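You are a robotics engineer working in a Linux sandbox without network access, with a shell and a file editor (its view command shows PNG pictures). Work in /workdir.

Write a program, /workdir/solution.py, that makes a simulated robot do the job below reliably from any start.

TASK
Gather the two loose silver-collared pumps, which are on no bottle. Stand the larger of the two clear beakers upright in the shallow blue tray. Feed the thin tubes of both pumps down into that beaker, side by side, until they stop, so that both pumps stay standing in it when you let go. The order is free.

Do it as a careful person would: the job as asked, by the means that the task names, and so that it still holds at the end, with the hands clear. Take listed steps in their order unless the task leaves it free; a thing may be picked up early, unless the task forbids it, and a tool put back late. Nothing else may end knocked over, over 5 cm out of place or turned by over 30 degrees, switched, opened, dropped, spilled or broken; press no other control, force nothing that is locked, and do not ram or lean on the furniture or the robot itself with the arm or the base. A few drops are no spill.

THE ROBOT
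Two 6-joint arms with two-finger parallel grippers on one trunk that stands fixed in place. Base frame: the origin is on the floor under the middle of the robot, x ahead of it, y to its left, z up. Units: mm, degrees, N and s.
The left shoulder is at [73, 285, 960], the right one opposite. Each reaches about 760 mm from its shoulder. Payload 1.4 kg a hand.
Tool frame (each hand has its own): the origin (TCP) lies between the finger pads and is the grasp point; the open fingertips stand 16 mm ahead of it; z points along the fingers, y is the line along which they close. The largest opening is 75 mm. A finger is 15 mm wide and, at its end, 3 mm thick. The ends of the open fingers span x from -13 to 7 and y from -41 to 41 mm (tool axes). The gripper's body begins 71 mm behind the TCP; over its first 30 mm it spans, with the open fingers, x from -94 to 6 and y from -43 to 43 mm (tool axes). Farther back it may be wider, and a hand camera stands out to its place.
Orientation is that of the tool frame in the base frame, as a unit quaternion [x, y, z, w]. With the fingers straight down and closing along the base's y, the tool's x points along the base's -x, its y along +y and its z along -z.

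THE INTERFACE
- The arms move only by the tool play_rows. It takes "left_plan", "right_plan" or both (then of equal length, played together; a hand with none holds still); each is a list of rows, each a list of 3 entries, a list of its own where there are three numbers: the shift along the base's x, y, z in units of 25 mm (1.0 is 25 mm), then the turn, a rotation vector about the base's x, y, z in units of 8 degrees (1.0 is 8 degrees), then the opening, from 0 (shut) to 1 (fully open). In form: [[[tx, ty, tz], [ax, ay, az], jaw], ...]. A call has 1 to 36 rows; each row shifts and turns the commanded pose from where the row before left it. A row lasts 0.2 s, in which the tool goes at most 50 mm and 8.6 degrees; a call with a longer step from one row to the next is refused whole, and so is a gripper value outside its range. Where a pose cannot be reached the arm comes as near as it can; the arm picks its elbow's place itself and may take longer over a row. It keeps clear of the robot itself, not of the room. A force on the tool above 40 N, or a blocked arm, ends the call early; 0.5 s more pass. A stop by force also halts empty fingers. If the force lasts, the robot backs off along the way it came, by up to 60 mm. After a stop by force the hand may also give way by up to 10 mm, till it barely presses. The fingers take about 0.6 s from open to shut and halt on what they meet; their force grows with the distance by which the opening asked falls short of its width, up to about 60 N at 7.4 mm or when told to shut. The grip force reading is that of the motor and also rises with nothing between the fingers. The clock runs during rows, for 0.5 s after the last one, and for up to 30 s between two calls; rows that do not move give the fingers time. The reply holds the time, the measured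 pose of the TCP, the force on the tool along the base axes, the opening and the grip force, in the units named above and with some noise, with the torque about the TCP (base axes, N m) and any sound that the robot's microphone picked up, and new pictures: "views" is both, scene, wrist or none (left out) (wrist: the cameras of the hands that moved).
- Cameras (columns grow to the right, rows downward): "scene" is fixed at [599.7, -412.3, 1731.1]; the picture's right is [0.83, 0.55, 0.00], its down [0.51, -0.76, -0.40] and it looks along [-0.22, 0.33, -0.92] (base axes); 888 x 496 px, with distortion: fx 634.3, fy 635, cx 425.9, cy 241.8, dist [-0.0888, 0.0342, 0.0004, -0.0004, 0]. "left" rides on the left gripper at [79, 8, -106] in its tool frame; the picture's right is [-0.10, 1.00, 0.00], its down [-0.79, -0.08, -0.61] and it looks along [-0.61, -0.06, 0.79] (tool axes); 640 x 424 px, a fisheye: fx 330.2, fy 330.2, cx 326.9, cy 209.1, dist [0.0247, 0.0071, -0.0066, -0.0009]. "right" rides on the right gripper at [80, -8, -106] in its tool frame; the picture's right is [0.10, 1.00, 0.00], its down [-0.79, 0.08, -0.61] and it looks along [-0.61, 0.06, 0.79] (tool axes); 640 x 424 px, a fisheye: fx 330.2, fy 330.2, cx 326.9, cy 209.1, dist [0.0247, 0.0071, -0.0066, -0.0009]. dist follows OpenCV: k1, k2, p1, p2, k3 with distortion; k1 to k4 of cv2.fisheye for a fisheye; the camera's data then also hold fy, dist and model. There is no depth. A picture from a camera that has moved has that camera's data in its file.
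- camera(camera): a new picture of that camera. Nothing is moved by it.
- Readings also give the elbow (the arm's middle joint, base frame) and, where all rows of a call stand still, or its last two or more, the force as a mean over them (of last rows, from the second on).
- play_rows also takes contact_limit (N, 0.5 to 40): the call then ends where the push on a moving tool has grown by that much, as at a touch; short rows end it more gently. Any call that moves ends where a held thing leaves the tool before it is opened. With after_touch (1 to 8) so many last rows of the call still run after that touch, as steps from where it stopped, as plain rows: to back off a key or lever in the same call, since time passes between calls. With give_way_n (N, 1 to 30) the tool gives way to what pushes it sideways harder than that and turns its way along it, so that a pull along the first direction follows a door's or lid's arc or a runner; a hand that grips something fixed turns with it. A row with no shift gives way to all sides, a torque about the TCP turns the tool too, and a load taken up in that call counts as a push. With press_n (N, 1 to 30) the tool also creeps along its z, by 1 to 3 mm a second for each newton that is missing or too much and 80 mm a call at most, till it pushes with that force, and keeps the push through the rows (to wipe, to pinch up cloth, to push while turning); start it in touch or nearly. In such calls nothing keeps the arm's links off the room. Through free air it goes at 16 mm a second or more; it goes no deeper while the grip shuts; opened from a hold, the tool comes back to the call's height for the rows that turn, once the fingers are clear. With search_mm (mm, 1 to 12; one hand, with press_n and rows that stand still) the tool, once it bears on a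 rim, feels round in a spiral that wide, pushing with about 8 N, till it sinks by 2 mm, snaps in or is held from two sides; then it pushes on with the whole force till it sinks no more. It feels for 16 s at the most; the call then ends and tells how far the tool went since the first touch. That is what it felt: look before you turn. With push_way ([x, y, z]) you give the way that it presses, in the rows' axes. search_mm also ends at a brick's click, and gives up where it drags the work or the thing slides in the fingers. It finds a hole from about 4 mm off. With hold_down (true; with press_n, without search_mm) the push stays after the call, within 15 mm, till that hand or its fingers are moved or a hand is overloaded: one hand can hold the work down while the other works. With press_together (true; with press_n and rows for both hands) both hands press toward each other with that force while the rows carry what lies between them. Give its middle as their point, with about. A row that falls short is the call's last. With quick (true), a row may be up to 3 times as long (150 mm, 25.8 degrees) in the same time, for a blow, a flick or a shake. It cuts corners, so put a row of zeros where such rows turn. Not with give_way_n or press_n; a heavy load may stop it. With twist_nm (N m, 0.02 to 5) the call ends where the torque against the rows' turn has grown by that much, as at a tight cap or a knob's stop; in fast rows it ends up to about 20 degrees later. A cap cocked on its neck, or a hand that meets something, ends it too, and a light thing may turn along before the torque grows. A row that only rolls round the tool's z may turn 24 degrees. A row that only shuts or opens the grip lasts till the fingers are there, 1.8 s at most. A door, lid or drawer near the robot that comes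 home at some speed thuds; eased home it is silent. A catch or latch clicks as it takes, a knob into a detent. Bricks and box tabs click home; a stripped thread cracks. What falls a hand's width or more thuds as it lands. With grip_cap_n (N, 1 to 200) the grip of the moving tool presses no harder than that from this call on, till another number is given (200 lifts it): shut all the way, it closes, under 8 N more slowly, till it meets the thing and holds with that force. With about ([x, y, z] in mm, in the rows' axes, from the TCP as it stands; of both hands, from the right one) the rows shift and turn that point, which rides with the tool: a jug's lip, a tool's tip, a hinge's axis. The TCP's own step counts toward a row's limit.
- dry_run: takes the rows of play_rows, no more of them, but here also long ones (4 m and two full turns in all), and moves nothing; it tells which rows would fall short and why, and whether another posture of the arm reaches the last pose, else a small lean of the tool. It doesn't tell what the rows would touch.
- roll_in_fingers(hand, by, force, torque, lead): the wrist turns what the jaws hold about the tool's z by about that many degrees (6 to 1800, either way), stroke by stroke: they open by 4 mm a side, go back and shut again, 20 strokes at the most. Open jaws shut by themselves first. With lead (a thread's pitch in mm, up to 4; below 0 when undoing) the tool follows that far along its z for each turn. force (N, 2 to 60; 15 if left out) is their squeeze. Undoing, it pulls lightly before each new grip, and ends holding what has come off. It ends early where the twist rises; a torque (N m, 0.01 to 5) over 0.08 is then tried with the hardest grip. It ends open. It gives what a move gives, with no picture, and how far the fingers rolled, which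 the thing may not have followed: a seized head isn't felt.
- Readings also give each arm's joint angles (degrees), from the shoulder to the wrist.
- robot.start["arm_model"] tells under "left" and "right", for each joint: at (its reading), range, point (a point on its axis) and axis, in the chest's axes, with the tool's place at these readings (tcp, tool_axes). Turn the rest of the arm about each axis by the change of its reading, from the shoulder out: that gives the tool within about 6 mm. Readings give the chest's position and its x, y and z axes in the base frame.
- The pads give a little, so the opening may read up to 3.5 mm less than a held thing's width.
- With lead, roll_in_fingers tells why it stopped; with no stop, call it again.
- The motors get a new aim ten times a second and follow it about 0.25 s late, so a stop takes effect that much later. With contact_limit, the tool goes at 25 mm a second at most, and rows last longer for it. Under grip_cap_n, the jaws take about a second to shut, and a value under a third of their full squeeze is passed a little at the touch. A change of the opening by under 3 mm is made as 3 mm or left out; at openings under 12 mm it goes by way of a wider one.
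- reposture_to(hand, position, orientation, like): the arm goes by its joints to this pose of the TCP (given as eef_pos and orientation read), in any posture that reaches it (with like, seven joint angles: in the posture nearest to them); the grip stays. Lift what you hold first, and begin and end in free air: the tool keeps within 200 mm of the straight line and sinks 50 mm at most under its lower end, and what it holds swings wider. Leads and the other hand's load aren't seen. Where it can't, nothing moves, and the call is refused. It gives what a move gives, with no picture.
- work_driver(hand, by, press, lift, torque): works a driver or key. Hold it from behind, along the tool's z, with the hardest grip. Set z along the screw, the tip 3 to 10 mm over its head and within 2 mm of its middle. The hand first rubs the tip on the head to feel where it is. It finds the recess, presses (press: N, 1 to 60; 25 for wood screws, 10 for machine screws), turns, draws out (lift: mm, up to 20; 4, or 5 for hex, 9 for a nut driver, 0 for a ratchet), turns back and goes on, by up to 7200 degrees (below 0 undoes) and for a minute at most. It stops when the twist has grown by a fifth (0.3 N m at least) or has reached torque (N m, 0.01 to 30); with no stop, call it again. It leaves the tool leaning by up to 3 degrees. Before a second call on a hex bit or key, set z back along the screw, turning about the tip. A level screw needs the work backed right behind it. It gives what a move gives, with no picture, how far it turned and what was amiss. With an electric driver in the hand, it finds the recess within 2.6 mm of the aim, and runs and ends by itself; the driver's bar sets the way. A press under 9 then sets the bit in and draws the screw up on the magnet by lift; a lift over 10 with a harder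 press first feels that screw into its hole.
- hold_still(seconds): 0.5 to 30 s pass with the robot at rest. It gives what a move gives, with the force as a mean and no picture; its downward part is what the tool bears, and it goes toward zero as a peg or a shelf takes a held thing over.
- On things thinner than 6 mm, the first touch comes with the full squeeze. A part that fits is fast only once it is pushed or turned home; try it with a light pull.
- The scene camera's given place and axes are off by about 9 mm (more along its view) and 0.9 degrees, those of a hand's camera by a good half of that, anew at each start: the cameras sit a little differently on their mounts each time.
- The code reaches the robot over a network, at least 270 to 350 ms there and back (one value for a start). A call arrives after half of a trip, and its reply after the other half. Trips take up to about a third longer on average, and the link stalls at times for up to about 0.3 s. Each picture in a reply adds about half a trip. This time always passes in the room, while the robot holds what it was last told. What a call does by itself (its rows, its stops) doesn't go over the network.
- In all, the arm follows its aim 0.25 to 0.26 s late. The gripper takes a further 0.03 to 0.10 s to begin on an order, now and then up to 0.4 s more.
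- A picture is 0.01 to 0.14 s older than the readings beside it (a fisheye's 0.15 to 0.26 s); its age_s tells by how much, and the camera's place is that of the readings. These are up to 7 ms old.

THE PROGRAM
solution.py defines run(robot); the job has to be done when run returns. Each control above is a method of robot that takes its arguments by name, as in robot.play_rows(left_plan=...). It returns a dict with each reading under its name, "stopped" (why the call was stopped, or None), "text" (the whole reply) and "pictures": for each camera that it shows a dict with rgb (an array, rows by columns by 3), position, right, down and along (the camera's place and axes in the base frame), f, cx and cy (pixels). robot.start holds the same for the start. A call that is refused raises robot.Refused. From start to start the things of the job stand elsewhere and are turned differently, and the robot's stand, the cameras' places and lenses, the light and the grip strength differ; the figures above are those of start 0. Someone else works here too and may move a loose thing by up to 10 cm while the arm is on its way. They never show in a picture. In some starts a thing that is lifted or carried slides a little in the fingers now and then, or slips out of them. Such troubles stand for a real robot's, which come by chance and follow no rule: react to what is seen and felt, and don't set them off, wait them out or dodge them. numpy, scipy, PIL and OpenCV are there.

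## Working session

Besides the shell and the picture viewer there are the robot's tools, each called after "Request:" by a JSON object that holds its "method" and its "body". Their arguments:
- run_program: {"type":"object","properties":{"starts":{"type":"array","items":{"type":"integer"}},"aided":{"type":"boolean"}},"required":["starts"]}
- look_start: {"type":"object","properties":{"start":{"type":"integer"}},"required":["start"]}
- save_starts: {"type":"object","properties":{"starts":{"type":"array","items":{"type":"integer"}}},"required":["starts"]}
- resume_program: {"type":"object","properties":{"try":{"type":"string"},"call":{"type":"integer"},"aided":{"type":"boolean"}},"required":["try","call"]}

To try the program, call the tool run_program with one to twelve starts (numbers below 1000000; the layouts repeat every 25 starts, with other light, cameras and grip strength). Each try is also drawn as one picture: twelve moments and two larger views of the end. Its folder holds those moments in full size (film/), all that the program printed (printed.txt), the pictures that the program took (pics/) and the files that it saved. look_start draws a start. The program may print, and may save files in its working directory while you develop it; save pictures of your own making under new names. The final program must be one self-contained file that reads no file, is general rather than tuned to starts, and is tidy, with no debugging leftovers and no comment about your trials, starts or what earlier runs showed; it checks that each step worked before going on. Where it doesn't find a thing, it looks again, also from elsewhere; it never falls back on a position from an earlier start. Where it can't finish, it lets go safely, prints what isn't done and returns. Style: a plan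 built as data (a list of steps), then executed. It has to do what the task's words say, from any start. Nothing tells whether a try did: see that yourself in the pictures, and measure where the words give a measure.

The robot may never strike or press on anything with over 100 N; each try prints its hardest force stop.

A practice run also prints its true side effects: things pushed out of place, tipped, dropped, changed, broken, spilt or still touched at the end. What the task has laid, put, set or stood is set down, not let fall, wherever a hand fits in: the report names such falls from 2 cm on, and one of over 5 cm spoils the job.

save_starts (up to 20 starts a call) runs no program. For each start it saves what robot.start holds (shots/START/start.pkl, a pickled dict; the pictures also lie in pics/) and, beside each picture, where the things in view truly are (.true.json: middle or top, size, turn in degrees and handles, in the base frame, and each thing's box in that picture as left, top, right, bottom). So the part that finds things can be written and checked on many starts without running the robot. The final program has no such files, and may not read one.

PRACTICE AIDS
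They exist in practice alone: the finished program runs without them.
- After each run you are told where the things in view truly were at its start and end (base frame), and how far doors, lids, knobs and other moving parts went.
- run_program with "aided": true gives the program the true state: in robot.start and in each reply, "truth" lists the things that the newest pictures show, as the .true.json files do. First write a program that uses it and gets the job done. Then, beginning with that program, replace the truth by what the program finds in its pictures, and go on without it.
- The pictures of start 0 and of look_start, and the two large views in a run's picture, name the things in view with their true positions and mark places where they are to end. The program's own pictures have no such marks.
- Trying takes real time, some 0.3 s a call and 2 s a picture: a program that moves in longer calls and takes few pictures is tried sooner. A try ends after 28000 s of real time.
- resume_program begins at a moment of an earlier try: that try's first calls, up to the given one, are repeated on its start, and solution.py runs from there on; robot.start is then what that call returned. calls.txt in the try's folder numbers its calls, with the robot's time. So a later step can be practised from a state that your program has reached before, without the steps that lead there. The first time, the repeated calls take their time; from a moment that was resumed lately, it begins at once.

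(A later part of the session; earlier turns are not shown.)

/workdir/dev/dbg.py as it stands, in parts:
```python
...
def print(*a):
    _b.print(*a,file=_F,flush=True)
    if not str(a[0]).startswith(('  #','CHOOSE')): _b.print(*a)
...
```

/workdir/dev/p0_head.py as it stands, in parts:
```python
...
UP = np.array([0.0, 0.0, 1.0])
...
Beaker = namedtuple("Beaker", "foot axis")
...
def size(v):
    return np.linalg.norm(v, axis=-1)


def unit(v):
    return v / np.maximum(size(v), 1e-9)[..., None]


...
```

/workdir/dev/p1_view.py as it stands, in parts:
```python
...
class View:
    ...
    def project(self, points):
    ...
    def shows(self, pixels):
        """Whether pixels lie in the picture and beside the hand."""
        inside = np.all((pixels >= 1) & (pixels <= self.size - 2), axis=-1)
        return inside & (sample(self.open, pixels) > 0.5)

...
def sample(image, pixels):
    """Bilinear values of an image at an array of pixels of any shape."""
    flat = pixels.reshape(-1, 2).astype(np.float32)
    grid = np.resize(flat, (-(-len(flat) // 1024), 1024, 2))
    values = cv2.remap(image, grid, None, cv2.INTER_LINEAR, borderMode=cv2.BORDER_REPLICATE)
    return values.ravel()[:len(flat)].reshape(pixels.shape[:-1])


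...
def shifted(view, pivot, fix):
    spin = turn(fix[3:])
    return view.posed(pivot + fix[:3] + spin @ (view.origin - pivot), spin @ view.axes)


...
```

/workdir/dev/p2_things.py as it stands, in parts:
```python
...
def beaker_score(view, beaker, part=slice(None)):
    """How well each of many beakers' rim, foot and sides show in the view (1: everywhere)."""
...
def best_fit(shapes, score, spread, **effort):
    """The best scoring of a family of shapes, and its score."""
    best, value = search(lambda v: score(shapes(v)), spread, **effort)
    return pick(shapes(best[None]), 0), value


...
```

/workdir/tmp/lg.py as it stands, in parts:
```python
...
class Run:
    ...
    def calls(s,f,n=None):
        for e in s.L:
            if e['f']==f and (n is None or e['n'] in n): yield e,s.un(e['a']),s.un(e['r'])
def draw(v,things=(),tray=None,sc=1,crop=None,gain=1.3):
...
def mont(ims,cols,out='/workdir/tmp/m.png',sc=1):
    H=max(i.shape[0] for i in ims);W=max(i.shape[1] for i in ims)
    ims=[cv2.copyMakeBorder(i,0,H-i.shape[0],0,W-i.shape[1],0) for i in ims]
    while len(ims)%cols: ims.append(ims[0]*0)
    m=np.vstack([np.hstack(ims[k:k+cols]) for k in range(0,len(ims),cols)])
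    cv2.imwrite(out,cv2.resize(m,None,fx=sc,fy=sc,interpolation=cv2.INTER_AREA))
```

```bash
cd /workdir; cat dev/p4_job.py; cat dev/dbg.py
```

```text
# ---------------------------------------------------------------- what is known of the table

def pump_points(pump):
    """Points along a pump, and its radius at each."""
    lengths = np.linspace(HEAD_END + 6, TUBE_END, 25)
    return tube_points(pump, lengths), np.interp(lengths, [-24, -10, 10, 12, 22], [9, 13, 13, 5, 2])


class Bench:
    """The two arms, and the tray, the beaker and the pumps as last seen."""

    def __init__(self, robot):
        self.robot = robot
        self.arms = [Arm(robot, name) for name in ("left", "right")]
        self.tray = self.beaker = None
        self.lying, self.standing = [], []

    def prepare(self):
        for arm in self.arms:
            first = arm.picture(self.robot.start)
            arm.park()
            arm.calibrate([first, arm.picture()])

    def other(self, arm):
        return next(one for one in self.arms if one is not arm)

    def overview(self):
        """A view of the scene camera; where it shows the tray, that is placed anew."""
        view = View(self.robot.camera(camera="scene")["pictures"]["scene"])
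        self.tray = find_tray(view) or self.tray
        if self.tray is None:
            raise Setback("the tray is not in sight")
        fix = register(view, self.tray, self.tray.centre, np.repeat([12.0, 0.5], 3))
        return view if fix is None else shifted(view, self.tray.centre, fix)

    def survey(self):
        """Find all things anew."""
        for arm in self.arms:
            arm.park()
        view = self.overview()
        beaker, score = fit_beaker(view, self.tray, self.tray.centre, WORK_AREA)
        self.beaker = beaker if score > 0.4 else None
        self.lying = find_lying_pumps(view, self.tray)[:2]
        self.standing = []
        while self.beaker and len(self.lying) + len(self.standing) < 2:
            pump, score = fit_standing_pump([view], self.beaker, self.standing)
            if score < 0.4:
                break
            self.standing.append(pump)

    def room(self, points, but=None):
        """How far each set of points keeps from the table and its things, except one."""
        z = points[..., 2]
        rim = np.maximum(np.abs(tray_gap(self.tray, points) + 3) - 3, 0)
        gaps = [z - ground(self.tray, points) + 12, np.hypot(rim, np.maximum(z - TRAY_RIM_Z, 0))]
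        if self.beaker and self.beaker is not but:
            wall = size((points - self.beaker.foot)[..., :2]) - BEAKER_R
            gaps.append(np.hypot(np.maximum(wall, 0), np.maximum(z - self.beaker.foot[2] - BEAKER_H, 0)))
        for pump in self.lying + self.standing:
            if pump is not but:
                gaps += [size(points - point) - radius for point, radius in zip(*pump_points(pump))]
        return np.min([gap.min(axis=-1) for gap in gaps], axis=0)


# ---------------------------------------------------------------- choosing poses

def merit(arm, poses, room):
    """How good poses are by their reach and their room; minus infinity where one is lacking."""
    margin = arm.solve(poses)[1]
    return np.where((margin > Arm.MARGIN) & (room > 0.5),
                    0.5 * np.minimum(margin, 16) + np.minimum(room, 12), -np.inf)


def choose(arms, merits, what):
    """The arm and the index with the best of `merits(arm)`."""
    values = np.array([merits(arm) for arm in arms])
    if values.max() == -np.inf:
        raise Setback(f"there is no way to {what}")
    which, index = np.unravel_index(values.argmax(), values.shape)
    return arms[which], index


def take(bench, arm, thing, grip_of, refit, opening, force, widths):
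    """Come down on a thing in stages, looking at each, and grip it."""
    arm.opening = opening
    arm.travel(backed(grip_of(thing), 110))
    thing = refit(arm.look(bench.tray), thing, 20)
    arm.slide(raised(grip_of(thing), 35), within=4)
    thing = refit(arm.look(bench.tray), thing, 8)
    arm.slide(raised(grip_of(thing), 15), within=4)
    if not arm.slide(grip_of(thing)) and size(arm.pose.at - grip_of(thing).at) > 5:
        raise Setback("the hand met something on its way down")
    arm.grip(0, force)
    if not widths[0] < arm.width < widths[1]:
        raise Setback(f"the fingers shut to {arm.width} mm")
    arm.held = relative(arm.pose, thing)


def check_hold(arm, widths):
    if not widths[0] < arm.width < widths[1]:
        arm.held = None
        raise Setback("the thing slipped from the fingers")


def let_go(arm, opening, back):
    """Open the fingers and draw the hand back along them."""
    arm.grip(opening)
    arm.held = None
    arm.slide(backed(arm.pose, back), within=15, speed=12)


# ---------------------------------------------------------------- moving the beaker

WALL_WIDTHS = (2, 12)  # what the opening reads on the beaker's wall
PINCH_OPENING = 40
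CARRY = 42


def pinches(foot, side, yaw, pitch):
    """Poses that take the wall of an upright beaker, which stands to one side of the hand."""
    axes = tool_axes(yaw, pitch)
    wall = foot + (BEAKER_H - 10) * UP - np.asarray(side)[..., None] * (BEAKER_R - 1) * axes[..., 1]
    return Pose(wall - axes @ [-3, 0, 4], axes)


def spot_in_tray(bench):
    """The free place for the beaker that is nearest to the tray's middle."""
    x, y = grid(np.arange(-60, 61, 10), np.arange(-40, 41, 10))
    feet = bench.tray.centre + np.c_[x, y, 0 * x] @ turn(UP * bench.tray.yaw).T
    rings = feet[:, None] + BEAKER_R * heading(np.arange(0, 360, 20)) + 13 * UP
    return feet[np.argmax(np.minimum(bench.room(rings, but=bench.beaker), 20) - 0.02 * np.hypot(x, y))]


def stand_beaker(bench):
    """Pinch the beaker's wall, carry it over the tray's rim and set it down in the tray."""
    if bench.beaker is None:
        raise Setback("the large beaker is not in sight")
    side, yaw, pitch, swing = grid([-1, 1], np.arange(-60, 61, 15), [10, 20, 30], [-30, 0, 30])
    spot = spot_in_tray(bench)

    def merits(arm):
        ends = [pinches(bench.beaker.foot, side, yaw, pitch), pinches(spot, side, yaw + swing, pitch)]
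        rooms = [bench.room(hand_points(end, PINCH_OPENING), but=bench.beaker) for end in ends]
        each = [merit(arm, raised(end, up), room) for end, room in zip(ends, rooms) for up in (0, CARRY)]
        aside = np.abs(bearing(bench.tray.centre - bench.beaker.foot) / 3 - yaw)
        away = size(bench.beaker.foot - arm.links.points[0])
        return np.min(each, axis=0) - 0.05 * pitch - 0.02 * (np.abs(swing) + aside + away)

    def refit(view, beaker, spread):
        beaker, score = fit_beaker(view, bench.tray, beaker.foot, [spread, spread])
        if score < 0.35:
            raise Setback("the beaker is not where it was")
        return beaker

    def measure():
        check_hold(arm, WALL_WIDTHS)
        view = arm.look(bench.tray)
        beaker, score = fit_held_beaker(view, carried(arm.pose, arm.held))
        if score > 0.45:
            arm.held = relative(arm.pose, beaker)

    def over(foot, height, angle):
        """The pose that holds the beaker upright at a height over a place."""
        axes = tool_axes(angle, pitch[k])
        axes = toward(axes @ arm.held.axis, UP) @ axes
        return Pose(foot + height * UP - axes @ arm.held.foot, axes)

    arm, k = choose(bench.arms, merits, "take the beaker")
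    take(bench, arm, bench.beaker, lambda beaker: pinches(beaker.foot, side[k], yaw[k], pitch[k]),
         refit, PINCH_OPENING, 15, WALL_WIDTHS)
    home = carried(arm.pose, arm.held).foot
    arm.slide(raised(arm.pose, CARRY), within=5, speed=12)
    measure()
    arm.slide(over(home, CARRY, yaw[k]), within=5)
    arm.slide(over(spot, CARRY - 4, yaw[k] + swing[k]), within=5, speed=25)
    measure()
    arm.slide(over(spot, 12, yaw[k] + swing[k]), within=3)
    measure()
    arm.slide(over(spot, -1, yaw[k] + swing[k]))
    let_go(arm, 30, 55)


# ---------------------------------------------------------------- moving the pumps

COLLAR_WIDTHS = (21, 31)  # what the opening reads on a pump's collar
COLLAR_OPENING = 50
RELEASE_OPENING = 37
ENTRY = 135  # the tube's height over the beaker's floor before it is fed in


def collar_grips(pump, flip, pitch):
    """Poses that take a lying pump's collar; with `flip` 180 its tube is on the camera's side."""
    axes = tool_axes(bearing(pump.way) + flip, pitch)
    return Pose(pump.collar - axes @ [0, 0, 6.5], axes)


def grip_merits(bench, arm, pump, flip, pitch, but):
    poses = collar_grips(pump, flip, pitch)
    room = bench.room(hand_points(poses, COLLAR_OPENING), but=but)
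    return merit(arm, poses, room) - 0.15 * np.abs(pitch)


def take_pump(bench, arm, pump, flip, pitch):
    def refit(view, seen, spread):
        seen, score = refit_lying_pump(view, bench.tray, seen, spread)
        if score < 0.45:
            raise Setback("the pump is not where it was")
        return seen

    take(bench, arm, pump, lambda seen: collar_grips(seen, flip, pitch), refit,
         COLLAR_OPENING, 20, COLLAR_WIDTHS)
    bench.lying = [one for one in bench.lying if one is not pump]


def feed_ways(bench):
    """Ways to feed a tube in: the hand's yaw, the pump's lean and the tip's place on the floor."""
    yaw, lean, aside = grid(np.arange(-90, 91, 15), [14, 19, 24], [-16, -8, 0, 8, 16])
    tips = (bench.beaker.foot + BEAKER_FLOOR * UP + aside[:, None] * heading(yaw + 90)
            - np.sqrt(23 ** 2 - aside[:, None] ** 2) * heading(yaw))
    return yaw, lean, tips


def feed_poses(held, yaw, lean, tip, height):
    """Poses that hold a pump, leaning away from the hand, with its tip at a height over `tip`."""
    axes = tool_axes(yaw, 90 - lean)
    chord = tube_tip(held) - held.collar
    axes = toward(axes @ chord, axes[..., 0]) @ axes
    inward = 20 * min(height / BEAKER_H, 1) * heading(yaw)
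    return Pose(tip + height * UP + inward - axes @ tube_tip(held), axes)


def feed_merits(bench, arm, held):
    yaw, lean, tips = feed_ways(bench)
    each = []
    for height in (0, 25, ENTRY):
        poses = feed_poses(held, yaw, lean, tips, height)
        room = bench.room(hand_points(poses, RELEASE_OPENING), but=bench.beaker)
        points, radii = pump_points(carried(poses, held))
        for pump in bench.standing:
            for point, radius in zip(*pump_points(pump)):
                room = np.minimum(room, (size(points - point) - radii - radius).min(axis=-1) + 4)
        each.append(merit(arm, poses, room))
    off_centre = np.abs(np.vecdot(tips - bench.beaker.foot, heading(yaw + 90)))
    return np.min(each, axis=0) + 0.15 * lean - 0.15 * off_centre - 0.03 * np.abs(yaw + 45 * arm.side)


def watch(bench, worker):
    """Views of the beaker from the other hand, at two places, and from the scene camera."""
    arm = bench.other(worker)
    yaw = -arm.side * np.arange(25, 96, 10.0)
    axes = tool_axes(yaw, np.full_like(yaw, 33))
    poses = Pose(bench.beaker.foot + 260 * UP - 185 * heading(yaw), axes)
    apart = size(hand_points(poses, FULL_OPENING)[:, :, None] - hand_points(worker.pose, 40)).min(axis=(1, 2))
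    fit = np.flatnonzero((arm.solve(poses)[1] > Arm.MARGIN) & (apart > 55))
    if not len(fit):
        raise Setback("the other hand finds no place to watch from")
    arm.opening = FULL_OPENING
    views = []
    for k in sorted({fit[0], fit[-1]}, key=lambda k: size(poses.at[k] - arm.pose.at)):
        arm.travel(pick(poses, k))
        views.append(arm.look(bench.tray))
    return views + [bench.overview()]


def feed_pump(bench, arm):
    """Feed the held pump's tube down to the beaker's floor, watched from the side, and let go."""
    def goal(height):
        return feed_poses(arm.held, yaw[k], lean[k], tips[k], height)

    def measure(spread):
        check_hold(arm, COLLAR_WIDTHS)
        pump, score = fit_held_pump(watch(bench, arm), carried(arm.pose, arm.held), spread)
        if score < 0.2:
            raise Setback("the held pump does not show")
        arm.held = relative(arm.pose, pump)

    yaw, lean, tips = feed_ways(bench)
    _, k = choose([arm], lambda one: feed_merits(bench, one, arm.held), "feed the tube in")
    arm.travel(goal(ENTRY), height=TRAVEL_Z + 70)
    measure(22)
    arm.slide(goal(ENTRY - 25), within=3)
    arm.slide(goal(40), within=3)
    measure(8)
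    arm.slide(goal(0))
    measure(5)
    arm.slide(goal(-1))
    let_go(arm, RELEASE_OPENING, 70)
    watch(bench, arm)
    bench.other(arm).park()


def turn_pump(bench, pump):
    """Lay a pump, which no hand can take with the tube on its camera's side, where one can."""
    x, y, way, pitch = grid([-30, 0, 30], [-260, -220, -180, 180, 220, 260], np.arange(0, 360, 15), [0, 10, 20])
    collars = np.c_[bench.tray.centre[:2] + np.c_[x, y], np.full_like(x, TABLE_Z + COLLAR_R)]
    laid = Pump(collars, heading(way), 0 * collars)
    points, radii = pump_points(laid)
    on_table = (np.abs(points[..., 0] - bench.tray.centre[0]) < 90).all(axis=1)
    free = np.minimum(bench.room(points, but=pump), 25)
    later = np.max([grip_merits(bench, arm, laid, 180, np.full_like(x, 5), pump) for arm in bench.arms], axis=0)

    def merits(arm):
        here = Pump(*(np.tile(part, (len(x), 1)) for part in pump))
        both = [grip_merits(bench, arm, one, 0, pitch, pump) for one in (here, laid)]
        value = np.min([*both, later], axis=0) + free - 0.01 * size(collars - pump.collar)
        return np.where(on_table & (free > 18), value, -np.inf)

    arm, k = choose(bench.arms, merits, "turn the pump round")
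    take_pump(bench, arm, pump, 0, pitch[k])
    goal = collar_grips(pick(laid, k), 0, pitch[k])
    arm.travel(raised(goal, 30), height=TABLE_Z + 70)
    check_hold(arm, COLLAR_WIDTHS)
    arm.look(bench.tray)
    arm.slide(goal)
    let_go(arm, RELEASE_OPENING, 50)


def stand_pump(bench):
    """Take a lying pump and stand it in the beaker; if none lies right for that, turn one."""
    if not bench.lying:
        raise Setback("no loose pump is in sight")
    which, pitch = grid(range(len(bench.lying)), [-5, 0, 5, 10, 15])
    pumps = [bench.lying[int(n)] for n in which]

    def merits(arm):
        values = []
        for pump, angle in zip(pumps, pitch):
            value = grip_merits(bench, arm, pump, 180, angle, pump)
            if value > -np.inf:
                value += feed_merits(bench, arm, relative(collar_grips(pump, 180, angle), pump)).max()
            values.append(value)
        return values

    try:
        arm, k = choose(bench.arms, merits, "take a pump")
    except Setback:
        turn_pump(bench, bench.lying[0])
    else:
        take_pump(bench, arm, pumps[k], 180, pitch[k])
        feed_pump(bench, arm)


# ---------------------------------------------------------------- the plan

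Step = namedtuple("Step", "name act done")


def beaker_in_tray(bench):
    return bench.beaker is not None and tray_gap(bench.tray, bench.beaker.foot) < -BEAKER_R - 5


PLAN = [
    Step("stand the large beaker in the tray", stand_beaker, beaker_in_tray),
    Step("stand the first pump in the beaker", stand_pump, lambda bench: len(bench.standing) >= 1),
    Step("stand the second pump in the beaker", stand_pump, lambda bench: len(bench.standing) >= 2),
]


def run(robot):
    bench = Bench(robot)
    bench.prepare()
    for _ in range(12):
        try:
            bench.survey()
            left = [step for step in PLAN if not step.done(bench)]
            if not left:
                print("The job is done.")
                return
            left[0].act(bench)
        except Setback as setback:
            print("Setback:", setback)
            for arm in bench.arms:
                arm.grip(50)
    print("Not done")


# ======== debugging harness (not part of the final program)
import pickle as _pk, time as _tm, traceback as _tb
np.set_printoptions(precision=1, suppress=True, linewidth=200)
import builtins as _b
_F=open('dbg.txt','w')
def print(*a):
    _b.print(*a,file=_F,flush=True)
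    if not str(a[0]).startswith(('  #','CHOOSE')): _b.print(*a)
_LOG=[]; _S={'truth':[],'n':0,'tt':None,'t':0}
class _Spy:
    def __init__(s,r): s._r=r; s.start=r.start; s.Refused=r.Refused; s._see(r.start)
    def _see(s,rep):
        _S['t']=rep.get('clock',_S['t'])
        if rep.get('truth'):
            _S['truth']=rep['truth']
            for t in rep['truth']:
                if t['name']=='pump tray' and 'centre' in t: _S['tt']=t
        if rep.get('pictures'): _S['pic']=rep['pictures']
        if rep.get('stopped'): print('  #%d STOP'%_S['n'],str(rep['stopped'])[:150])
        for k in rep:
            if 'sound' in k or 'heard' in k: print('  #%d'%_S['n'],k,rep[k])
        return rep
    def __getattr__(s,n):
        def f(**k):
            _S['n']+=1
            return s._see(getattr(s._r,n)(**k))
        return f
def _true(name):
    b=_S.get('bench'); tt=_S['tt']
    if not tt or not b or b.tray is None: return []
    Rz=turn(UP*((b.tray.yaw-tt['yaw']+90)%180-90)); c=np.array([*tt['centre'][:2],TRAY_FLOOR_Z])
    w=lambda p:Rz@(np.array(p)-c)+b.tray.centre
    T=[t for t in _S['truth'] if 'centre' in t]
    if name=='beaker': return [(w(t['centre']),t['tilt']) for t in T if t['name']=='large beaker']
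    out=[]
    for t in T:
        if 'spare pump head' in t['name']:
            a=Rz@unit(np.array(t['axis'])); out.append(Pump(w(t['centre'])+25.5*a,a,np.zeros(3)))
    return out
def _err(x):
    if isinstance(x,Beaker):
        T=_true('beaker'); return 'foot %s'%x.foot+(' err %s tilt %.0f/%s'%(x.foot+44*x.axis-T[0][0],np.degrees(np.arccos(min(1,x.axis[2]))),T[0][1]) if T else '')
    T=_true('pump'); o='collar %s brg %.0f el %.0f bow %.0f'%(x.collar,bearing(x.way),np.degrees(np.arcsin(x.way[2])),size(x.bow))
    if T:
        t=min(T,key=lambda t:size(t.collar-x.collar)); o+=' err %s way %s'%(x.collar-t.collar,113*(x.way-t.way))
    return o
_pics={}
_vi=View.__init__
def _vinit(s,p):
    _vi(s,p); s.n=_S['n']; _pics[s.n,'scene' if not s.fisheye else 'hand',len(_pics)]=p; s.key=len(_pics)-1
View.__init__=_vinit
def _lite(a):
    if isinstance(a,View): return ('view',a.key,a.origin,a.axes,np.packbits(a.open>0.5))
    if isinstance(a,list): return [_lite(x) for x in a]
    if isinstance(a,tuple) and hasattr(a,'_fields'): return (type(a).__name__,*a)
    if isinstance(a,tuple): return [_lite(x) for x in a]
    return a
_depth=[0]
def _wrap(name,show):
    f=globals()[name]
    def g(*a,**k):
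        _depth[0]+=1; t=_tm.time()
        try: r=f(*a,**k)
        finally: _depth[0]-=1
        if not _depth[0]:
            _LOG.append(dict(f=name,n=_S['n'],a=_lite(list(a)),r=_lite(r),tb=_true('beaker'),tp=_lite(_true('pump'))))
            s=show(r,a)
            if s: print('  #%d t%.0f %s %s (%.1fs)'%(_S['n'],_S['t'],name,s,_tm.time()-t))
        return r
    globals()[name]=g
for _n in ('fit_beaker','fit_held_beaker','refit_lying_pump','fit_held_pump','fit_standing_pump'):
    _wrap(_n,lambda r,a:'%.2f %s'%(r[1],_err(r[0])))
_wrap('find_lying_pumps',lambda r,a:' | '.join(map(_err,r)) or 'none')
_wrap('register',lambda r,a:(str(r) if r is None or size(r[:3])>12 else ''))
_bi=Bench.__init__
def _binit(s,r): _bi(s,r); _S['bench']=s
Bench.__init__=_binit
_sl=Arm.slide
def _slide(s,goal,within=1.5,*a,**k):
    n=_S['n']; r=_sl(s,goal,within,*a,**k)
    if within<2 or not r: print('  #%d slide %s calls %d miss %s ok %s w %.1f'%(_S['n'],s.name,_S['n']-n,s.pose.at-goal.at,r,s.width))
    return r
Arm.slide=_slide
_MOV=[]
_pl=Arm.play
def _play(s,rows,**k):
    p0,q0,l0=s.reading,s.joints,s.lag; r=_pl(s,rows,**k)
    _MOV.append(dict(n=_S['n'],h=s.name,rows=np.array(rows),p0=tuple(p0),p1=tuple(s.reading),q0=q0,q1=s.joints,lag=l0,F=r[s.name+'_ft_force'],w=s.width,gf=r[s.name+'_grip_force'],stop=r['stopped'],text=r['text'] if r['stopped'] or len(r['text'])>900 else '',held=s.held is not None,err=tuple(s.error)))
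    return r
Arm.play=_play
_ch=choose
def choose(arms,merits,what):
    t=_tm.time(); a,k=_ch(arms,merits,what); import sys; L=sys._getframe(1).f_locals
    print('CHOOSE',what,a.name,{n:round(float(L[n][k])) for n in('side','yaw','pitch','swing','lean','aside','x','y','way','which','opening') if n in L and np.ndim(L[n])==1},'%.1fs'%(_tm.time()-t))
    return a,k
_run=run
def run(robot):
    try: _run(_Spy(robot))
    except Exception: print(_tb.format_exc())
    finally:
        print('calls',_S['n'],'pics',len(_pics),'clock',_S['t'])
        P=[{**p,'rgb':cv2.imencode('.png',np.asarray(p['rgb']))[1],'n':k[0]} for k,p in _pics.items()]
        _pk.dump((P,_LOG,_MOV,{k:v for k,v in robot.start.items() if k!='pictures'}),open('log.pkl','wb'))
```

```bash
cd /workdir; cat tmp/lg.py; cat tmp/t9.py; cat tmp/t16.py; cat tmp/t17.py
```

```text
# helpers to replay logged fits:  exec(open('tmp/lg.py').read())
import pickle,glob,sys,time,os
exec(''.join(open(f).read() for f in sorted(glob.glob('/workdir/dev/p[0-9]*.py'))))
np.set_printoptions(precision=1,suppress=True,linewidth=200)
class Run:
    def __init__(s,d):
        d=glob.glob('/workdir/runs/%03d_*'%d)[0] if isinstance(d,int) else d
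        s.d=d; s.P,s.L=pickle.load(open(d+'/log.pkl','rb'))[:2]
    def rgb(s,k): return cv2.imdecode(s.P[k]['rgb'],1)
    def un(s,a):
        if isinstance(a,tuple) and isinstance(a[0],str):
            if a[0]=='view':
                v=View({**s.P[a[1]],'rgb':s.rgb(a[1])}).posed(a[2],a[3]); v.open=np.unpackbits(a[4])[:v.open.size].reshape(v.open.shape).astype(np.float32); v.rgb=s.rgb(a[1]); v.n=s.P[a[1]]['n']; return v
            return globals()[a[0]](*a[1:])
        if isinstance(a,list): return [s.un(x) for x in a]
        return a
    def calls(s,f,n=None):
        for e in s.L:
            if e['f']==f and (n is None or e['n'] in n): yield e,s.un(e['a']),s.un(e['r'])
def draw(v,things=(),tray=None,sc=1,crop=None,gain=1.3):
    im=cv2.resize(np.clip(v.rgb[...,::-1]*gain,0,255).astype(np.uint8),None,fx=sc,fy=sc,interpolation=cv2.INTER_CUBIC)
    def dots(P,c):
        for p in v.project(P):
            if np.isfinite(p).all() and abs(p).max()<3000: cv2.circle(im,tuple(np.round((p+.5)*sc-.5).astype(int).tolist()),1,c,-1)
    for c in cv2.findContours((v.open<.5).astype(np.uint8),cv2.RETR_LIST,cv2.CHAIN_APPROX_NONE)[0]: cv2.polylines(im,[(c*sc).astype(np.int32)],True,(255,0,255),1)
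    for t in things:
        if isinstance(t,Beaker):
            S=toward(UP,t.axis); ring=35*heading(np.arange(0,360,15.))@S.T
            dots(t.foot+4*t.axis+ring*31/35,(0,255,0)); dots(t.foot+88*t.axis+ring,(0,255,0))
        else: dots(tube_points(t,[-34,-10,0,10,30,50,70,90,113]),(0,0,255))
    if tray:
        c=np.array([[1,1,0],[-1,1,0],[-1,-1,0],[1,-1,0]])*[*TRAY_HALF,0]@turn(UP*tray.yaw).T+[*tray.centre[:2],TRAY_RIM_Z]
        dots((c+np.linspace(.06,.94,12)[:,None,None]*(np.roll(c,-1,0)-c)).reshape(-1,3),(0,255,255))
    if crop is not None:
        p=((v.project(crop[0])+.5)*sc).astype(int); im=cv2.getRectSubPix(im,(crop[1],crop[2]),(float(p[0]),float(p[1])))
    cv2.putText(im,str(getattr(v,'n','')),(4,16),0,.55,(0,255,255),1)
    return im
def mont(ims,cols,out='/workdir/tmp/m.png',sc=1):
    H=max(i.shape[0] for i in ims);W=max(i.shape[1] for i in ims)
    ims=[cv2.copyMakeBorder(i,0,H-i.shape[0],0,W-i.shape[1],0) for i in ims]
    while len(ims)%cols: ims.append(ims[0]*0)
    m=np.vstack([np.hstack(ims[k:k+cols]) for k in range(0,len(ims),cols)])
    cv2.imwrite(out,cv2.resize(m,None,fx=sc,fy=sc,interpolation=cv2.INTER_AREA))
exec(open('tmp/lg.py').read())
import json
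for i in range(0,40):
    s=pickle.load(open(f'shots/{i}/start.pkl','rb')); th=json.load(open(f'shots/{i}/pics/000_scene.true.json'))['things']
    g=lambda n:[t for t in th if t['name']==n and 'centre' in t]
    v=View(s['pictures']['scene']); T=find_tray(v)
    if T is None: print(i,'no tray'); continue
    tt=g('pump tray')[0]; Rz=turn(UP*((tt['yaw']-T.yaw+90)%180-90))
    fix=register(v,T,T.centre,np.repeat([12,.5],3))
    if fix is not None: v=shifted(v,T.centre,fix)
    w=lambda p:(Rz@(p-T.centre)+tt['centre'])[:2]
    b,sc=fit_beaker([v],T,T.centre,WORK_AREA)
    _,s2=best_fit(lambda x:Beaker(np.c_[x+T.centre[:2],780+0*x[:,0]],np.tile(UP,(len(x),1))),lambda B:beaker_score(v,B)-(size(B.foot-b.foot)<50),WORK_AREA,first=42000)
    B=np.array(g('large beaker')[0]['centre'])
    P=[np.array(t['centre'])+[-47*np.sign(-t['yaw']),0,0] for t in g('spare treatment pump')]
    o=''
    for p in find_lying_pumps(v,T):
        e=min([size(w(p.collar)-q[:2]) for q in P]); o+=' %.0f(%.2f)'%(e,pump_score([v],pick(p,None))[0])
    print(i,'B %.0f %.2f %.2f'%(size(w(b.foot)-B[:2]),sc,s2),'P',o,end=' | ')
exec(open('tmp/lg.py').read())
def err(p,tp):
    if not tp: return ''
    t=min(tp,key=lambda t:size(t[1]-p.collar)); return 'err %s way %s bow %.1f'%(p.collar-t[1],113*(p.way-t[2]),size(p.bow))
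for d in sys.argv[2:]:
  R=Run(d); print(d)
  if 'h' in sys.argv[1]:
   for e,a,r in R.calls('fit_held_pump'):
    p,s=fit_held_pump([v for v in a[0] if v.fisheye],a[1],max(a[2],12)); print(' ',e['n'],'%.2f'%s,err(p,e['tp']),'prior',a[1].collar-p.collar,tube_tip(a[1])-tube_tip(p))
  if 's' in sys.argv[1]:
   for e,a,r in R.calls('fit_standing_pump'):
    p,s=fit_standing_pump(*a); print(' st',e['n'],'%.2f'%s,err(p,e['tp']),'r %.0f %.0f'%(size((p.collar-a[1].foot)[:2]),size((tube_tip(p)-a[1].foot)[:2])))
  if 'b' in sys.argv[1]:
   for f in ('fit_beaker','fit_held_beaker')['B' in sys.argv[1]:]:
    for e,a,r in R.calls(f):
     b,s=globals()[f](*([[a[0]]]+a[1:] if f=='fit_beaker' and not isinstance(a[0],list) else a)); print(' ',f[4:8],e['n'],'%.2f'%s,b.foot+44*b.axis-e['tb'][0][0] if e['tb'] else '','%.0f/%s'%(np.degrees(np.arccos(b.axis[2])),e['tb'][0][1]) if e['tb'] and 'held' in f else '',end=';')
   print()
exec(open('tmp/lg.py').read())
np.set_printoptions(precision=2)
rows=[]
for d in sys.argv[1:]:
  R=Run(d)
  for e,a,r in R.calls('register'):
    if r is None or not a[0].fisheye: continue
    v=shifted(a[0],a[2],r); T=a[1]; E=rim_edge(v,T); m=tray_misfit(v,E,T); P=v.on_level(E,TRAY_RIM_Z)
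    n=unit(np.stack([tray_gap(T,P+dd)-tray_gap(T,P) for dd in np.eye(3)*.1],-1))
    to=v.origin-P; ang=np.degrees(np.arctan2(np.vecdot(to,n),to[:,2]))
    rows+=list(zip(ang,m))
    if e['tb'] and tray_gap(T,e['tb'][0][0])<0 and abs(e['tb'][0][0][2]-828)<1 and v.origin[2]>1050 and size(v.origin-T.centre)<480:
        f=e['tb'][0][0]-44*UP
        b,s=best_fit(lambda x:Beaker(f+x,np.tile(UP,(len(x),1))),lambda b:beaker_score(v,b),[8,8,8],first=8000)
        w=unit(f+44*UP-v.origin); dd=b.foot-f; up=unit(UP-w*w[2])
        print(e['n'],'%.2f'%s,'along %.1f up %.1f side %.1f'%(dd@w,dd@up,dd@np.cross(w,up)),len(E),end=' | ')
  print()
rows=np.array(rows)
for lo in range(-70,70,10):
    k=(rows[:,0]>=lo)&(rows[:,0]<lo+10)
    if k.sum()>10: print(lo,k.sum(),np.percentile(rows[k,1],[10,50,90]))
```

View /workdir/start0/pics/000_scene.png

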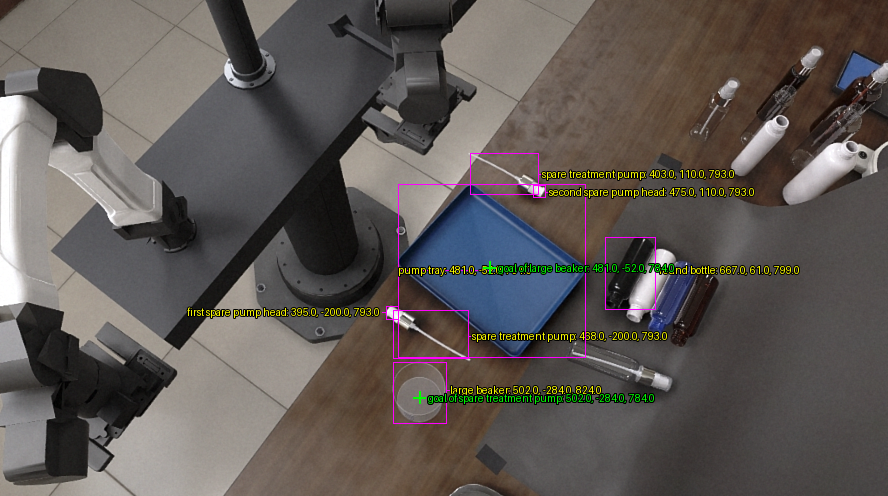

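```bash
cd /workdir; ls runs/007_start1 runs/007_start1/film; cat runs/007_start1/dbg.txt | cut -c1-200
```

```text
runs/007_start1:
calls.txt
film
film.png
log.pkl
pics
printed.txt
solution.py

runs/007_start1/film:
00_0s.png
01_24s.png
02_59s.png
03_85s.png
04_111s.png
05_143s.png
06_180s.png
07_218s.png
08_255s.png
09_306s.png
10_426s.png
11_448s.pngcat: runs/007_start1/dbg.txt: No such file or directory
```

```bash
cd /workdir; cat runs/007_start1/printed.txt | cut -c1-200; python3 - <<'E'
import json,collections
c=collections.Counter()
for i in range(25):
    for cam in ('scene','left','right'):
        th=json.load(open(f'shots/{i}/pics/000_{cam}.true.json'))['things']
        for t in th: c[cam,t['name']]+=1
print(c)
print(json.load(open('shots/0/pics/000_scene.true.json')))
E
```

```text
  #5 t10 fit_beaker 0.60 foot [ 522.2 -270.2  780. ] err [-1.4  2.4  0. ] tilt 0/0 (0.7s)
  #5 t10 find_lying_pumps collar [ 418.9 -157.9  793. ] brg 1 el 0 bow 5 err [0.9 1.9 0. ] way [ 0.  -0.1  0. ] | collar [445.  150.3 793. ] brg -180 el 0 bow 6 err [ 1.1 -0.2  0. ] way [-0.   1.1  0.
CHOOSE take the beaker right {'side': -1, 'yaw': 30, 'pitch': 20, 'swing': 0} 0.4s
  #7 t20 fit_beaker 0.58 foot [ 522.3 -271.3  780. ] err [-1.3  1.4  0. ] tilt 0/0 (0.1s)
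  #11 t28 fit_beaker 0.11 foot [ 524.7 -269.9  780. ] err [97.1 -6.3  0. ] tilt 0/0 (0.1s)
Setback: the beaker is not where it was
  #16 t41 fit_beaker 0.67 foot [ 424.7 -260.7  780. ] err [-2.8  3.   0. ] tilt 0/0 (0.6s)
  #16 t41 find_lying_pumps collar [ 418.8 -157.8  793. ] brg 0 el 0 bow 5 err [0.9 1.9 0. ] way [ 0.  -0.5  0. ] | collar [445.  150.2 793. ] brg -180 el -0 bow 6 err [ 1.1 -0.3  0. ] way [-0.   0.9 -
CHOOSE take the beaker right {'side': -1, 'yaw': 30, 'pitch': 20, 'swing': 0} 0.4s
  #18 t49 fit_beaker 0.58 foot [ 426.3 -260.7  780. ] err [-1.2  3.   0. ] tilt 0/0 (0.1s)
  #20 t54 fit_beaker 0.52 foot [ 425.8 -261.3  780. ] err [-1.6  2.3  0. ] tilt 0/0 (0.1s)
  #23 slide right calls 2 miss [-0.1 -0.1 -1.1] ok True w 40.0
  #26 t67 fit_held_beaker 0.60 foot [ 429.  -262.3  820.7] err [ 0.7  3.  -1.4] tilt 3/3 (0.3s)
  #28 t74 fit_held_beaker 0.60 foot [476.8 -12.2 828.2] err [ 1.9 -0.   1.1] tilt 5/2 (0.3s)
  #31 t80 fit_held_beaker 0.60 foot [476.3   0.6 795.2] err [ 2.5 -0.3  1.2] tilt 0/4 (0.3s)
  #36 slide right calls 5 miss [0.5 1.5 2.4] ok True w 5.0
  #41 t103 fit_beaker 0.68 foot [464.2   1.  784. ] err [ 0.3 -0.6  0. ] tilt 0/0 (0.7s)
  #41 t103 find_lying_pumps collar [ 418.9 -158.   793. ] brg 0 el 0 bow 5 err [0.9 1.8 0. ] way [ 0.  -0.5  0. ] | collar [445.1 150.2 793. ] brg 180 el -0 bow 6 err [ 1.2 -0.3  0. ] way [-0.   1.2 -
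CHOOSE take a pump left {'pitch': 0, 'which': 1} 1.7s
  #44 t115 refit_lying_pump 0.78 collar [443.9 150.5 793. ] brg -180 el 0 bow 5 err [-0. -0.  0.] way [-0.   0.3  0. ] (0.1s)
  #46 t119 refit_lying_pump 0.74 collar [443.4 150.6 793. ] brg -179 el -0 bow 5 err [-0.5  0.1  0. ] way [ 0.  -0.1 -0. ] (0.1s)
  #51 slide left calls 4 miss [-0.4 -0.6 -0.6] ok True w 49.9
CHOOSE feed the tube in left {'yaw': -45, 'lean': 24} 0.2s
  #58 t159 register [10.  -7.2 -7.8 -1.   0.3  1.3] (0.1s)
  #59 t159 fit_held_pump 0.56 collar [ 492.4  -30.7 1009.2] brg 131 el -63 bow 3 err [ 0.  -2.2  0.1] way [-2.4 -0.1  0.7] (0.8s)
  #68 t180 register [-9.9 10.   7.7  1.   0.1 -0.9] (0.1s)
  #69 t180 fit_held_pump 0.56 collar [487.5 -20.  931.9] brg 131 el -65 bow 4 err [ 0.9 -2.   1.1] way [-1.6 -0.4  0.3] (0.8s)
  #70 slide left calls 1 miss [ 0.5 -0.2  1.2] ok True w 26.1
  #74 t193 register [ 9.8 -9.8 -7.8 -1.1  0.2  0.9] (0.1s)
  #75 t193 fit_held_pump 0.52 collar [481.3 -13.4 892.8] brg 135 el -66 bow 0 err [ 0.4 -0.2  1.1] way [-4.4 -3.7  0. ] (0.8s)
  #80 slide left calls 5 miss [2.3 0.3 2.2] ok True w 26.1
  #86 t219 register [-11.3   9.7   7.6   1.1  -0.2  -0.9] (0.1s)
  #92 t239 fit_beaker 0.64 foot [466.6  -0.3 784. ] err [ 0.6 -0.1  0. ] tilt 0/0 (0.7s)
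  #92 t239 find_lying_pumps collar [ 419. -158.  793.] brg 0 el 0 bow 5 err [0.9 1.7 0. ] way [ 0.  -0.3  0. ] (0.5s)
  #92 t239 fit_standing_pump 0.55 collar [482.3 -18.7 887.6] brg 131 el -59 bow 5 err [ 64.2 141.   94.6] way [-151.4   43.1  -96.6] (0.3s)
CHOOSE turn the pump round right {'pitch': 0, 'x': -30, 'y': -180, 'way': 270} 1.9s
  #95 t252 refit_lying_pump 0.96 collar [ 419.9 -158.8  793. ] brg 0 el 0 bow 6 err [1.8 0.9 0. ] way [ 0.  -0.5  0. ] (0.1s)
  #97 t256 refit_lying_pump 0.97 collar [ 418.8 -159.   793. ] brg 0 el 0 bow 6 err [0.7 0.7 0. ] way [ 0.  -0.6  0. ] (0.1s)
  #103 slide right calls 5 miss [ 0.4  1.8 -0.1] ok True w 49.8
  #108 t281 register None (0.0s)
  #113 slide right calls 5 miss [ 0.2 -0.7  0.3] ok True w 26.1
  #118 t306 fit_beaker 0.63 foot [466.1  -0.1 784. ] err [0.2 0.1 0. ] tilt 0/0 (0.7s)
  #118 t306 find_lying_pumps collar [ 444.6 -177.1  793. ] brg -89 el -0 bow 4 err [-0.1  2.8  0. ] way [ 0.4  0.  -0. ] (0.5s)
  #118 t306 fit_standing_pump 0.56 collar [481.  -18.5 888.1] brg 135 el -58 bow 7 err [ 36.3 161.5  95.1] way [-43.5 156.  -95.5] (0.3s)
CHOOSE take a pump right {'pitch': 0, 'which': 0} 1.7s
  #122 t322 refit_lying_pump 0.75 collar [ 444.2 -178.5  793. ] brg -89 el -0 bow 3 err [-0.5  1.4  0. ] way [ 0.4  0.  -0. ] (0.1s)
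  #124 t326 refit_lying_pump 0.74 collar [ 444.4 -178.6  793. ] brg -89 el -0 bow 3 err [-0.3  1.4  0. ] way [ 0.6  0.  -0. ] (0.1s)
  #126 slide right calls 1 miss [-0.9  0.1  0.3] ok True w 50.1
CHOOSE feed the tube in right {'yaw': 45, 'lean': 14} 0.2s
  #135 t363 fit_held_pump 0.40 collar [ 476.    41.4 1048.8] brg -138 el -81 bow 5 err [-0.1  4.6 23.5] way [ 5.3  9.2 -2.2] (0.8s)
  #143 t380 fit_held_pump 0.32 collar [467.6  21.1 919.8] brg -137 el -73 bow 5 err [ 2.3  3.6 10.1] way [-1.   4.2 -0.7] (0.7s)
  #148 slide right calls 5 miss [4.4 1.3 7.8] ok True w 26.2
  #153 t400 fit_held_pump 0.46 collar [466.5  20.1 898.6] brg -133 el -75 bow 4 err [-0.9  1.8  1.3] way [ 0.3 -1.8  0.3] (0.8s)
  #158 slide right calls 5 miss [-1.3 -0.4  1.8] ok True w 26.1
  #171 t447 fit_beaker 0.58 foot [447.3 -26.  784. ] err [ 2.1 -1.5  0. ] tilt 0/0 (0.6s)
  #171 t447 find_lying_pumps none (0.4s)
  #171 t447 fit_standing_pump 0.66 collar [461.8   9.9 887. ] brg -135 el -63 bow 7 err [-3.3 51.   0.5] way [  9.7 -76.5  -5.7] (0.2s)
  #171 t447 fit_standing_pump 0.54 collar [467.5 -39.5 886.9] brg 136 el -58 bow 8 err [2.5 1.6 0.4] way [ 2.2  1.7 -0.3] (0.2s)
The job is done.
........................................................................................................................................................................................................
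calls 171 pics 48 clock 447.0
Counter({('scene', 'pump tray'): 50, ('scene', 'spare treatment pump'): 50, ('left', 'pump tray'): 50, ('left', 'spare treatment pump'): 50, ('right', 'pump tray'): 50, ('right', 'spare treatment pump'): 50, ('scene', 'round bottle'): 37, ('left', 'round bottle'): 37, ('right', 'round bottle'): 37, ('scene', 'large beaker'): 25, ('scene', 'beaker'): 25, ('scene', 'second spare pump head'): 25, ('scene', 'first spare pump head'): 25, ('left', 'large beaker'): 25, ('left', 'beaker'): 25, ('left', 'second spare pump head'): 25, ('left', 'first spare pump head'): 25, ('right', 'large beaker'): 25, ('right', 'beaker'): 25, ('right', 'second spare pump head'): 25, ('right', 'first spare pump head'): 25, ('scene', 'stirring paddle'): 5, ('left', 'stirring paddle'): 5, ('right', 'stirring paddle'): 5, ('scene', 'drip tray'): 2, ('left', 'drip tray'): 2, ('right', 'drip tray'): 2, ('scene', 'treatment pump'): 2, ('left', 'treatment pump'): 2, ('right', 'treatment pump'): 2, ('scene', 'overcap'): 1, ('scene', 'clear lotion sample bottle pump head'): 1, ('left', 'overcap'): 1, ('left', 'clear lotion sample bottle pump head'): 1, ('right', 'overcap'): 1, ('right', 'clear lotion sample bottle pump head'): 1})
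{'time_s': 0.0, 'things': [{'name': 'large beaker', 'centre': [502.0, -284.0, 824.0], 'size': [72.0, 70.0, 88.0], 'yaw': 2.0, 'tilt': 0, 'foot_top_z': [780.0, 868.0], 'box': [393, 362, 446, 423]}, {'name': 'pump tray', 'top': [481.0, -52.0, 784.0], 'size': [226.0, 176.0], 'yaw': 174.0}, {'name': 'spare treatment pump', 'centre': [468.0, -200.0, 793.0], 'size': [27.0, 27.0, 132.0], 'yaw': -90.0, 'tilt': 90, 'foot_top_z': [776.0, 810.0], 'box': [393, 310, 468, 358]}, {'name': 'beaker', 'top': [502.0, -284.0, 784.0], 'size': [47.0, 47.0], 'yaw': 2.0}, {'name': 'spare treatment pump', 'centre': [403.0, 110.0, 793.0], 'size': [27.0, 27.0, 132.0], 'yaw': 90.0, 'tilt': 90, 'foot_top_z': [776.0, 810.0], 'box': [470, 153, 538, 194]}, {'name': 'pump tray', 'centre': [481.0, -52.0, 791.0], 'size': [240.0, 190.0, 22.0], 'yaw': 174.0, 'tilt': 0, 'foot_top_z': [780.0, 802.0], 'box': [398, 184, 585, 357]}, {'name': 'second spare pump head', 'centre': [475.0, 110.0, 793.0], 'handles': [[483.0, 110.0, 793.0]], 'moves': 'slides', 'axis': [-1.0, 0.0, 0.0], 'now': -0.0, 'shut_open': [0.0, 5.0], 'box': [533, 185, 545, 197]}, {'name': 'first spare pump head', 'centre': [395.0, -200.0, 793.0], 'handles': [[387.0, -200.0, 793.0]], 'moves': 'slides', 'axis': [1.0, 0.0, 0.0], 'now': -0.0, 'shut_open': [0.0, 5.0], 'box': [386, 306, 398, 319]}, {'name': 'round bottle', 'centre': [667.0, 61.0, 799.0], 'size': [38.0, 38.0, 125.0], 'yaw': 2.0, 'tilt': 90, 'foot_top_z': [777.0, 821.0], 'box': [605, 237, 655, 309]}]}
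```

View /workdir/runs/007_start1/film.png

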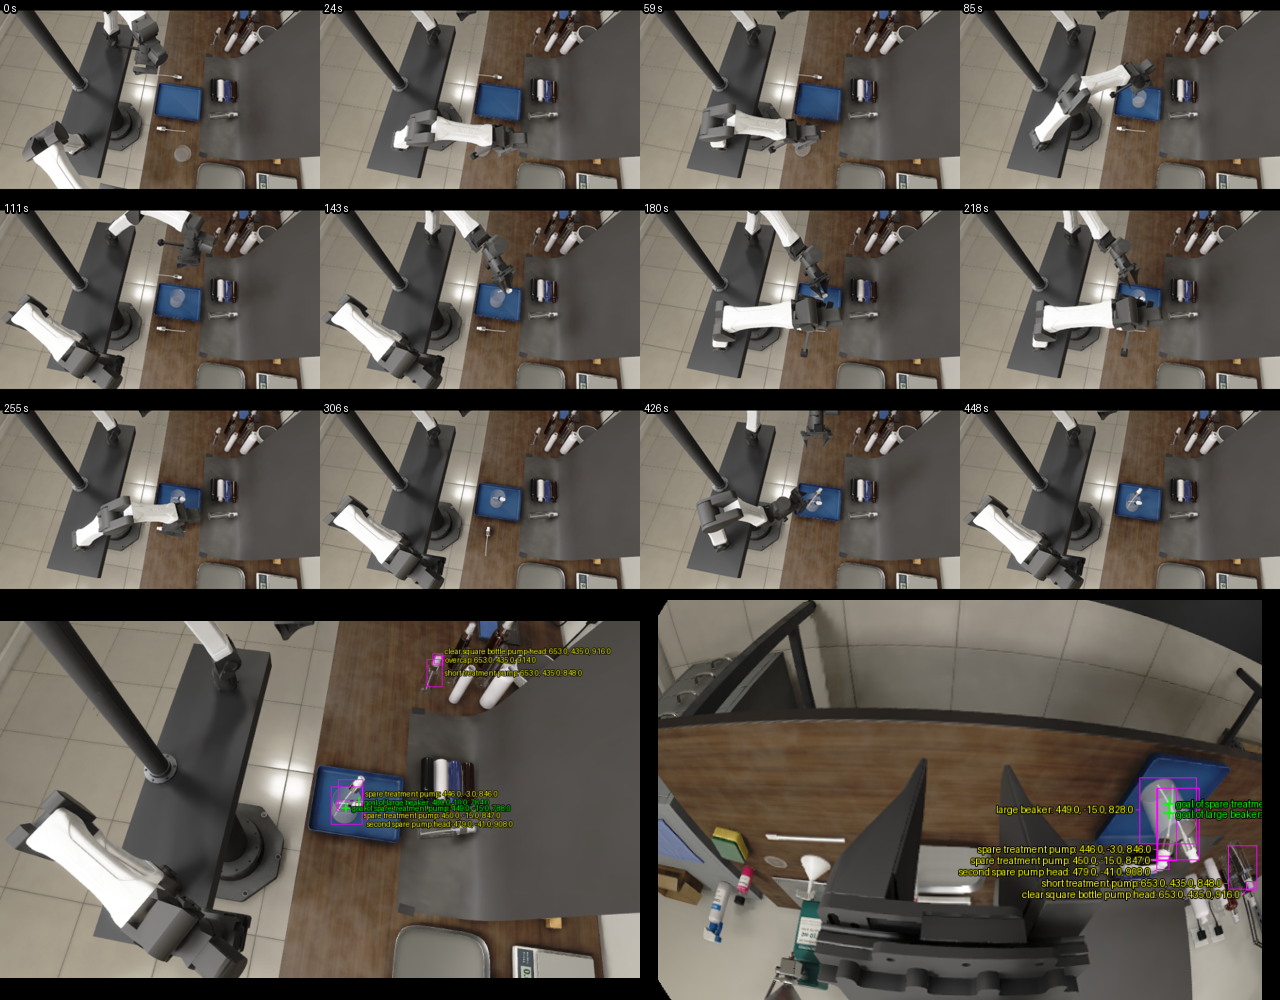

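```bash
cd /workdir; cat > tmp/t18.py <<'E'
exec(open('tmp/lg.py').read())
ims=[];prof=[]
for d in ['runs/006_start0','runs/007_start1','runs/007_start2']:
  R=Run(d)
  for e,a,r in R.calls('register'):
    if r is None or not a[0].fisheye or not e['tb']: continue
    v=shifted(a[0],a[2],r); T=a[1]
    if abs(e['tb'][0][0][2]-828)<1 and v.origin[2]>1050 and size(v.origin-T.centre)<480:
        f=e['tb'][0][0]-44*UP
        b,s=best_fit(lambda x:Beaker(f+x,np.tile(UP,(len(x),1))),lambda b:beaker_score(v,b,slice(2)),[6,6,4],first=8000)
        if s<0.5: continue
        foot=b.foot; side=unit(np.cross(UP,v.origin-foot)); front=np.cross(side,UP)
        rr=np.arange(28,40,.5); hh=np.arange(5,88,8.)
        for hand in(1,-1):
            g=(rr/((v.origin-foot)@front))[None,:,None]
            P=foot+hh[:,None,None]*UP+rr[None,:,None]*(g*front+hand*np.sqrt(1-g*g)*side)
            px=v.project(P); prof.append(np.where(v.shows(px),sample(v.light,px)-np.abs(sample(v.tint,px)),np.nan))
        ims.append(draw(v,[],sc=3,crop=(foot+44*UP,330,330)))
prof=np.array(prof); D=np.nanmedian(prof[:,:,:-1]-prof[:,:,1:],0)
print(len(prof)); print(rr[:-1]+.25); print((D*100).round().astype(int))
mont(ims[::max(1,len(ims)//8)][:8],4)
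E
python3 tmp/t18.py
```

```text
80
[28.2 28.8 29.2 29.8 30.2 30.8 31.2 31.8 32.2 32.8 33.2 33.8 34.2 34.8 35.2 35.8 36.2 36.8 37.2 37.8 38.2 38.8 39.2]
[[ 0  0  0  1  1  3  5  7 11 13 14 15 15 13  9  6  3  2  1  0  0  0  0]
 [-1 -1  0  1  2  4  5  7 10 12 14 14 15 13 10  7  4  2  1  0  0  0  0]
 [ 1  1  1  1  2  2  3  5  7 10 12 13 13 13 10  8  5  3  1  1  0  0  0]
 [ 1  1  1  0  1  1  2  4  6  9 11 13 13 13 11  8  6  3  1  1  0  0  0]
 [ 2  2  2  1  1  2  2  3  5  7 10 11 13 13 12  9  7  4  2  1  0  0  0]
 [ 2  2  2  2  2  2  2  3  4  6  8 11 12 13 13 11  8  5  3  1  0  0  0]
 [ 2  2  2  2  2  2  3  3  4  6  8 10 12 13 13 12  9  5  3  2  0  0  0]
 [ 2  2  2  2  3  3  3  4  4  6  7 10 12 13 13 12  9  6  4  2  1  0  0]
 [ 2  2  2  3  3  3  4  4  5  6  8 10 12 14 15 14 11  8  4  2  1  0  0]
 [-1 -2 -2 -2 -1  0  1  3  4  6  8 10 13 15 16 15 13 10  6  3  1  0  0]
 [ 2  2  2  2  1  1  1  0 -1 -1  0  1  5  8 11 13 11  9  5  3  1  0  0]]
```

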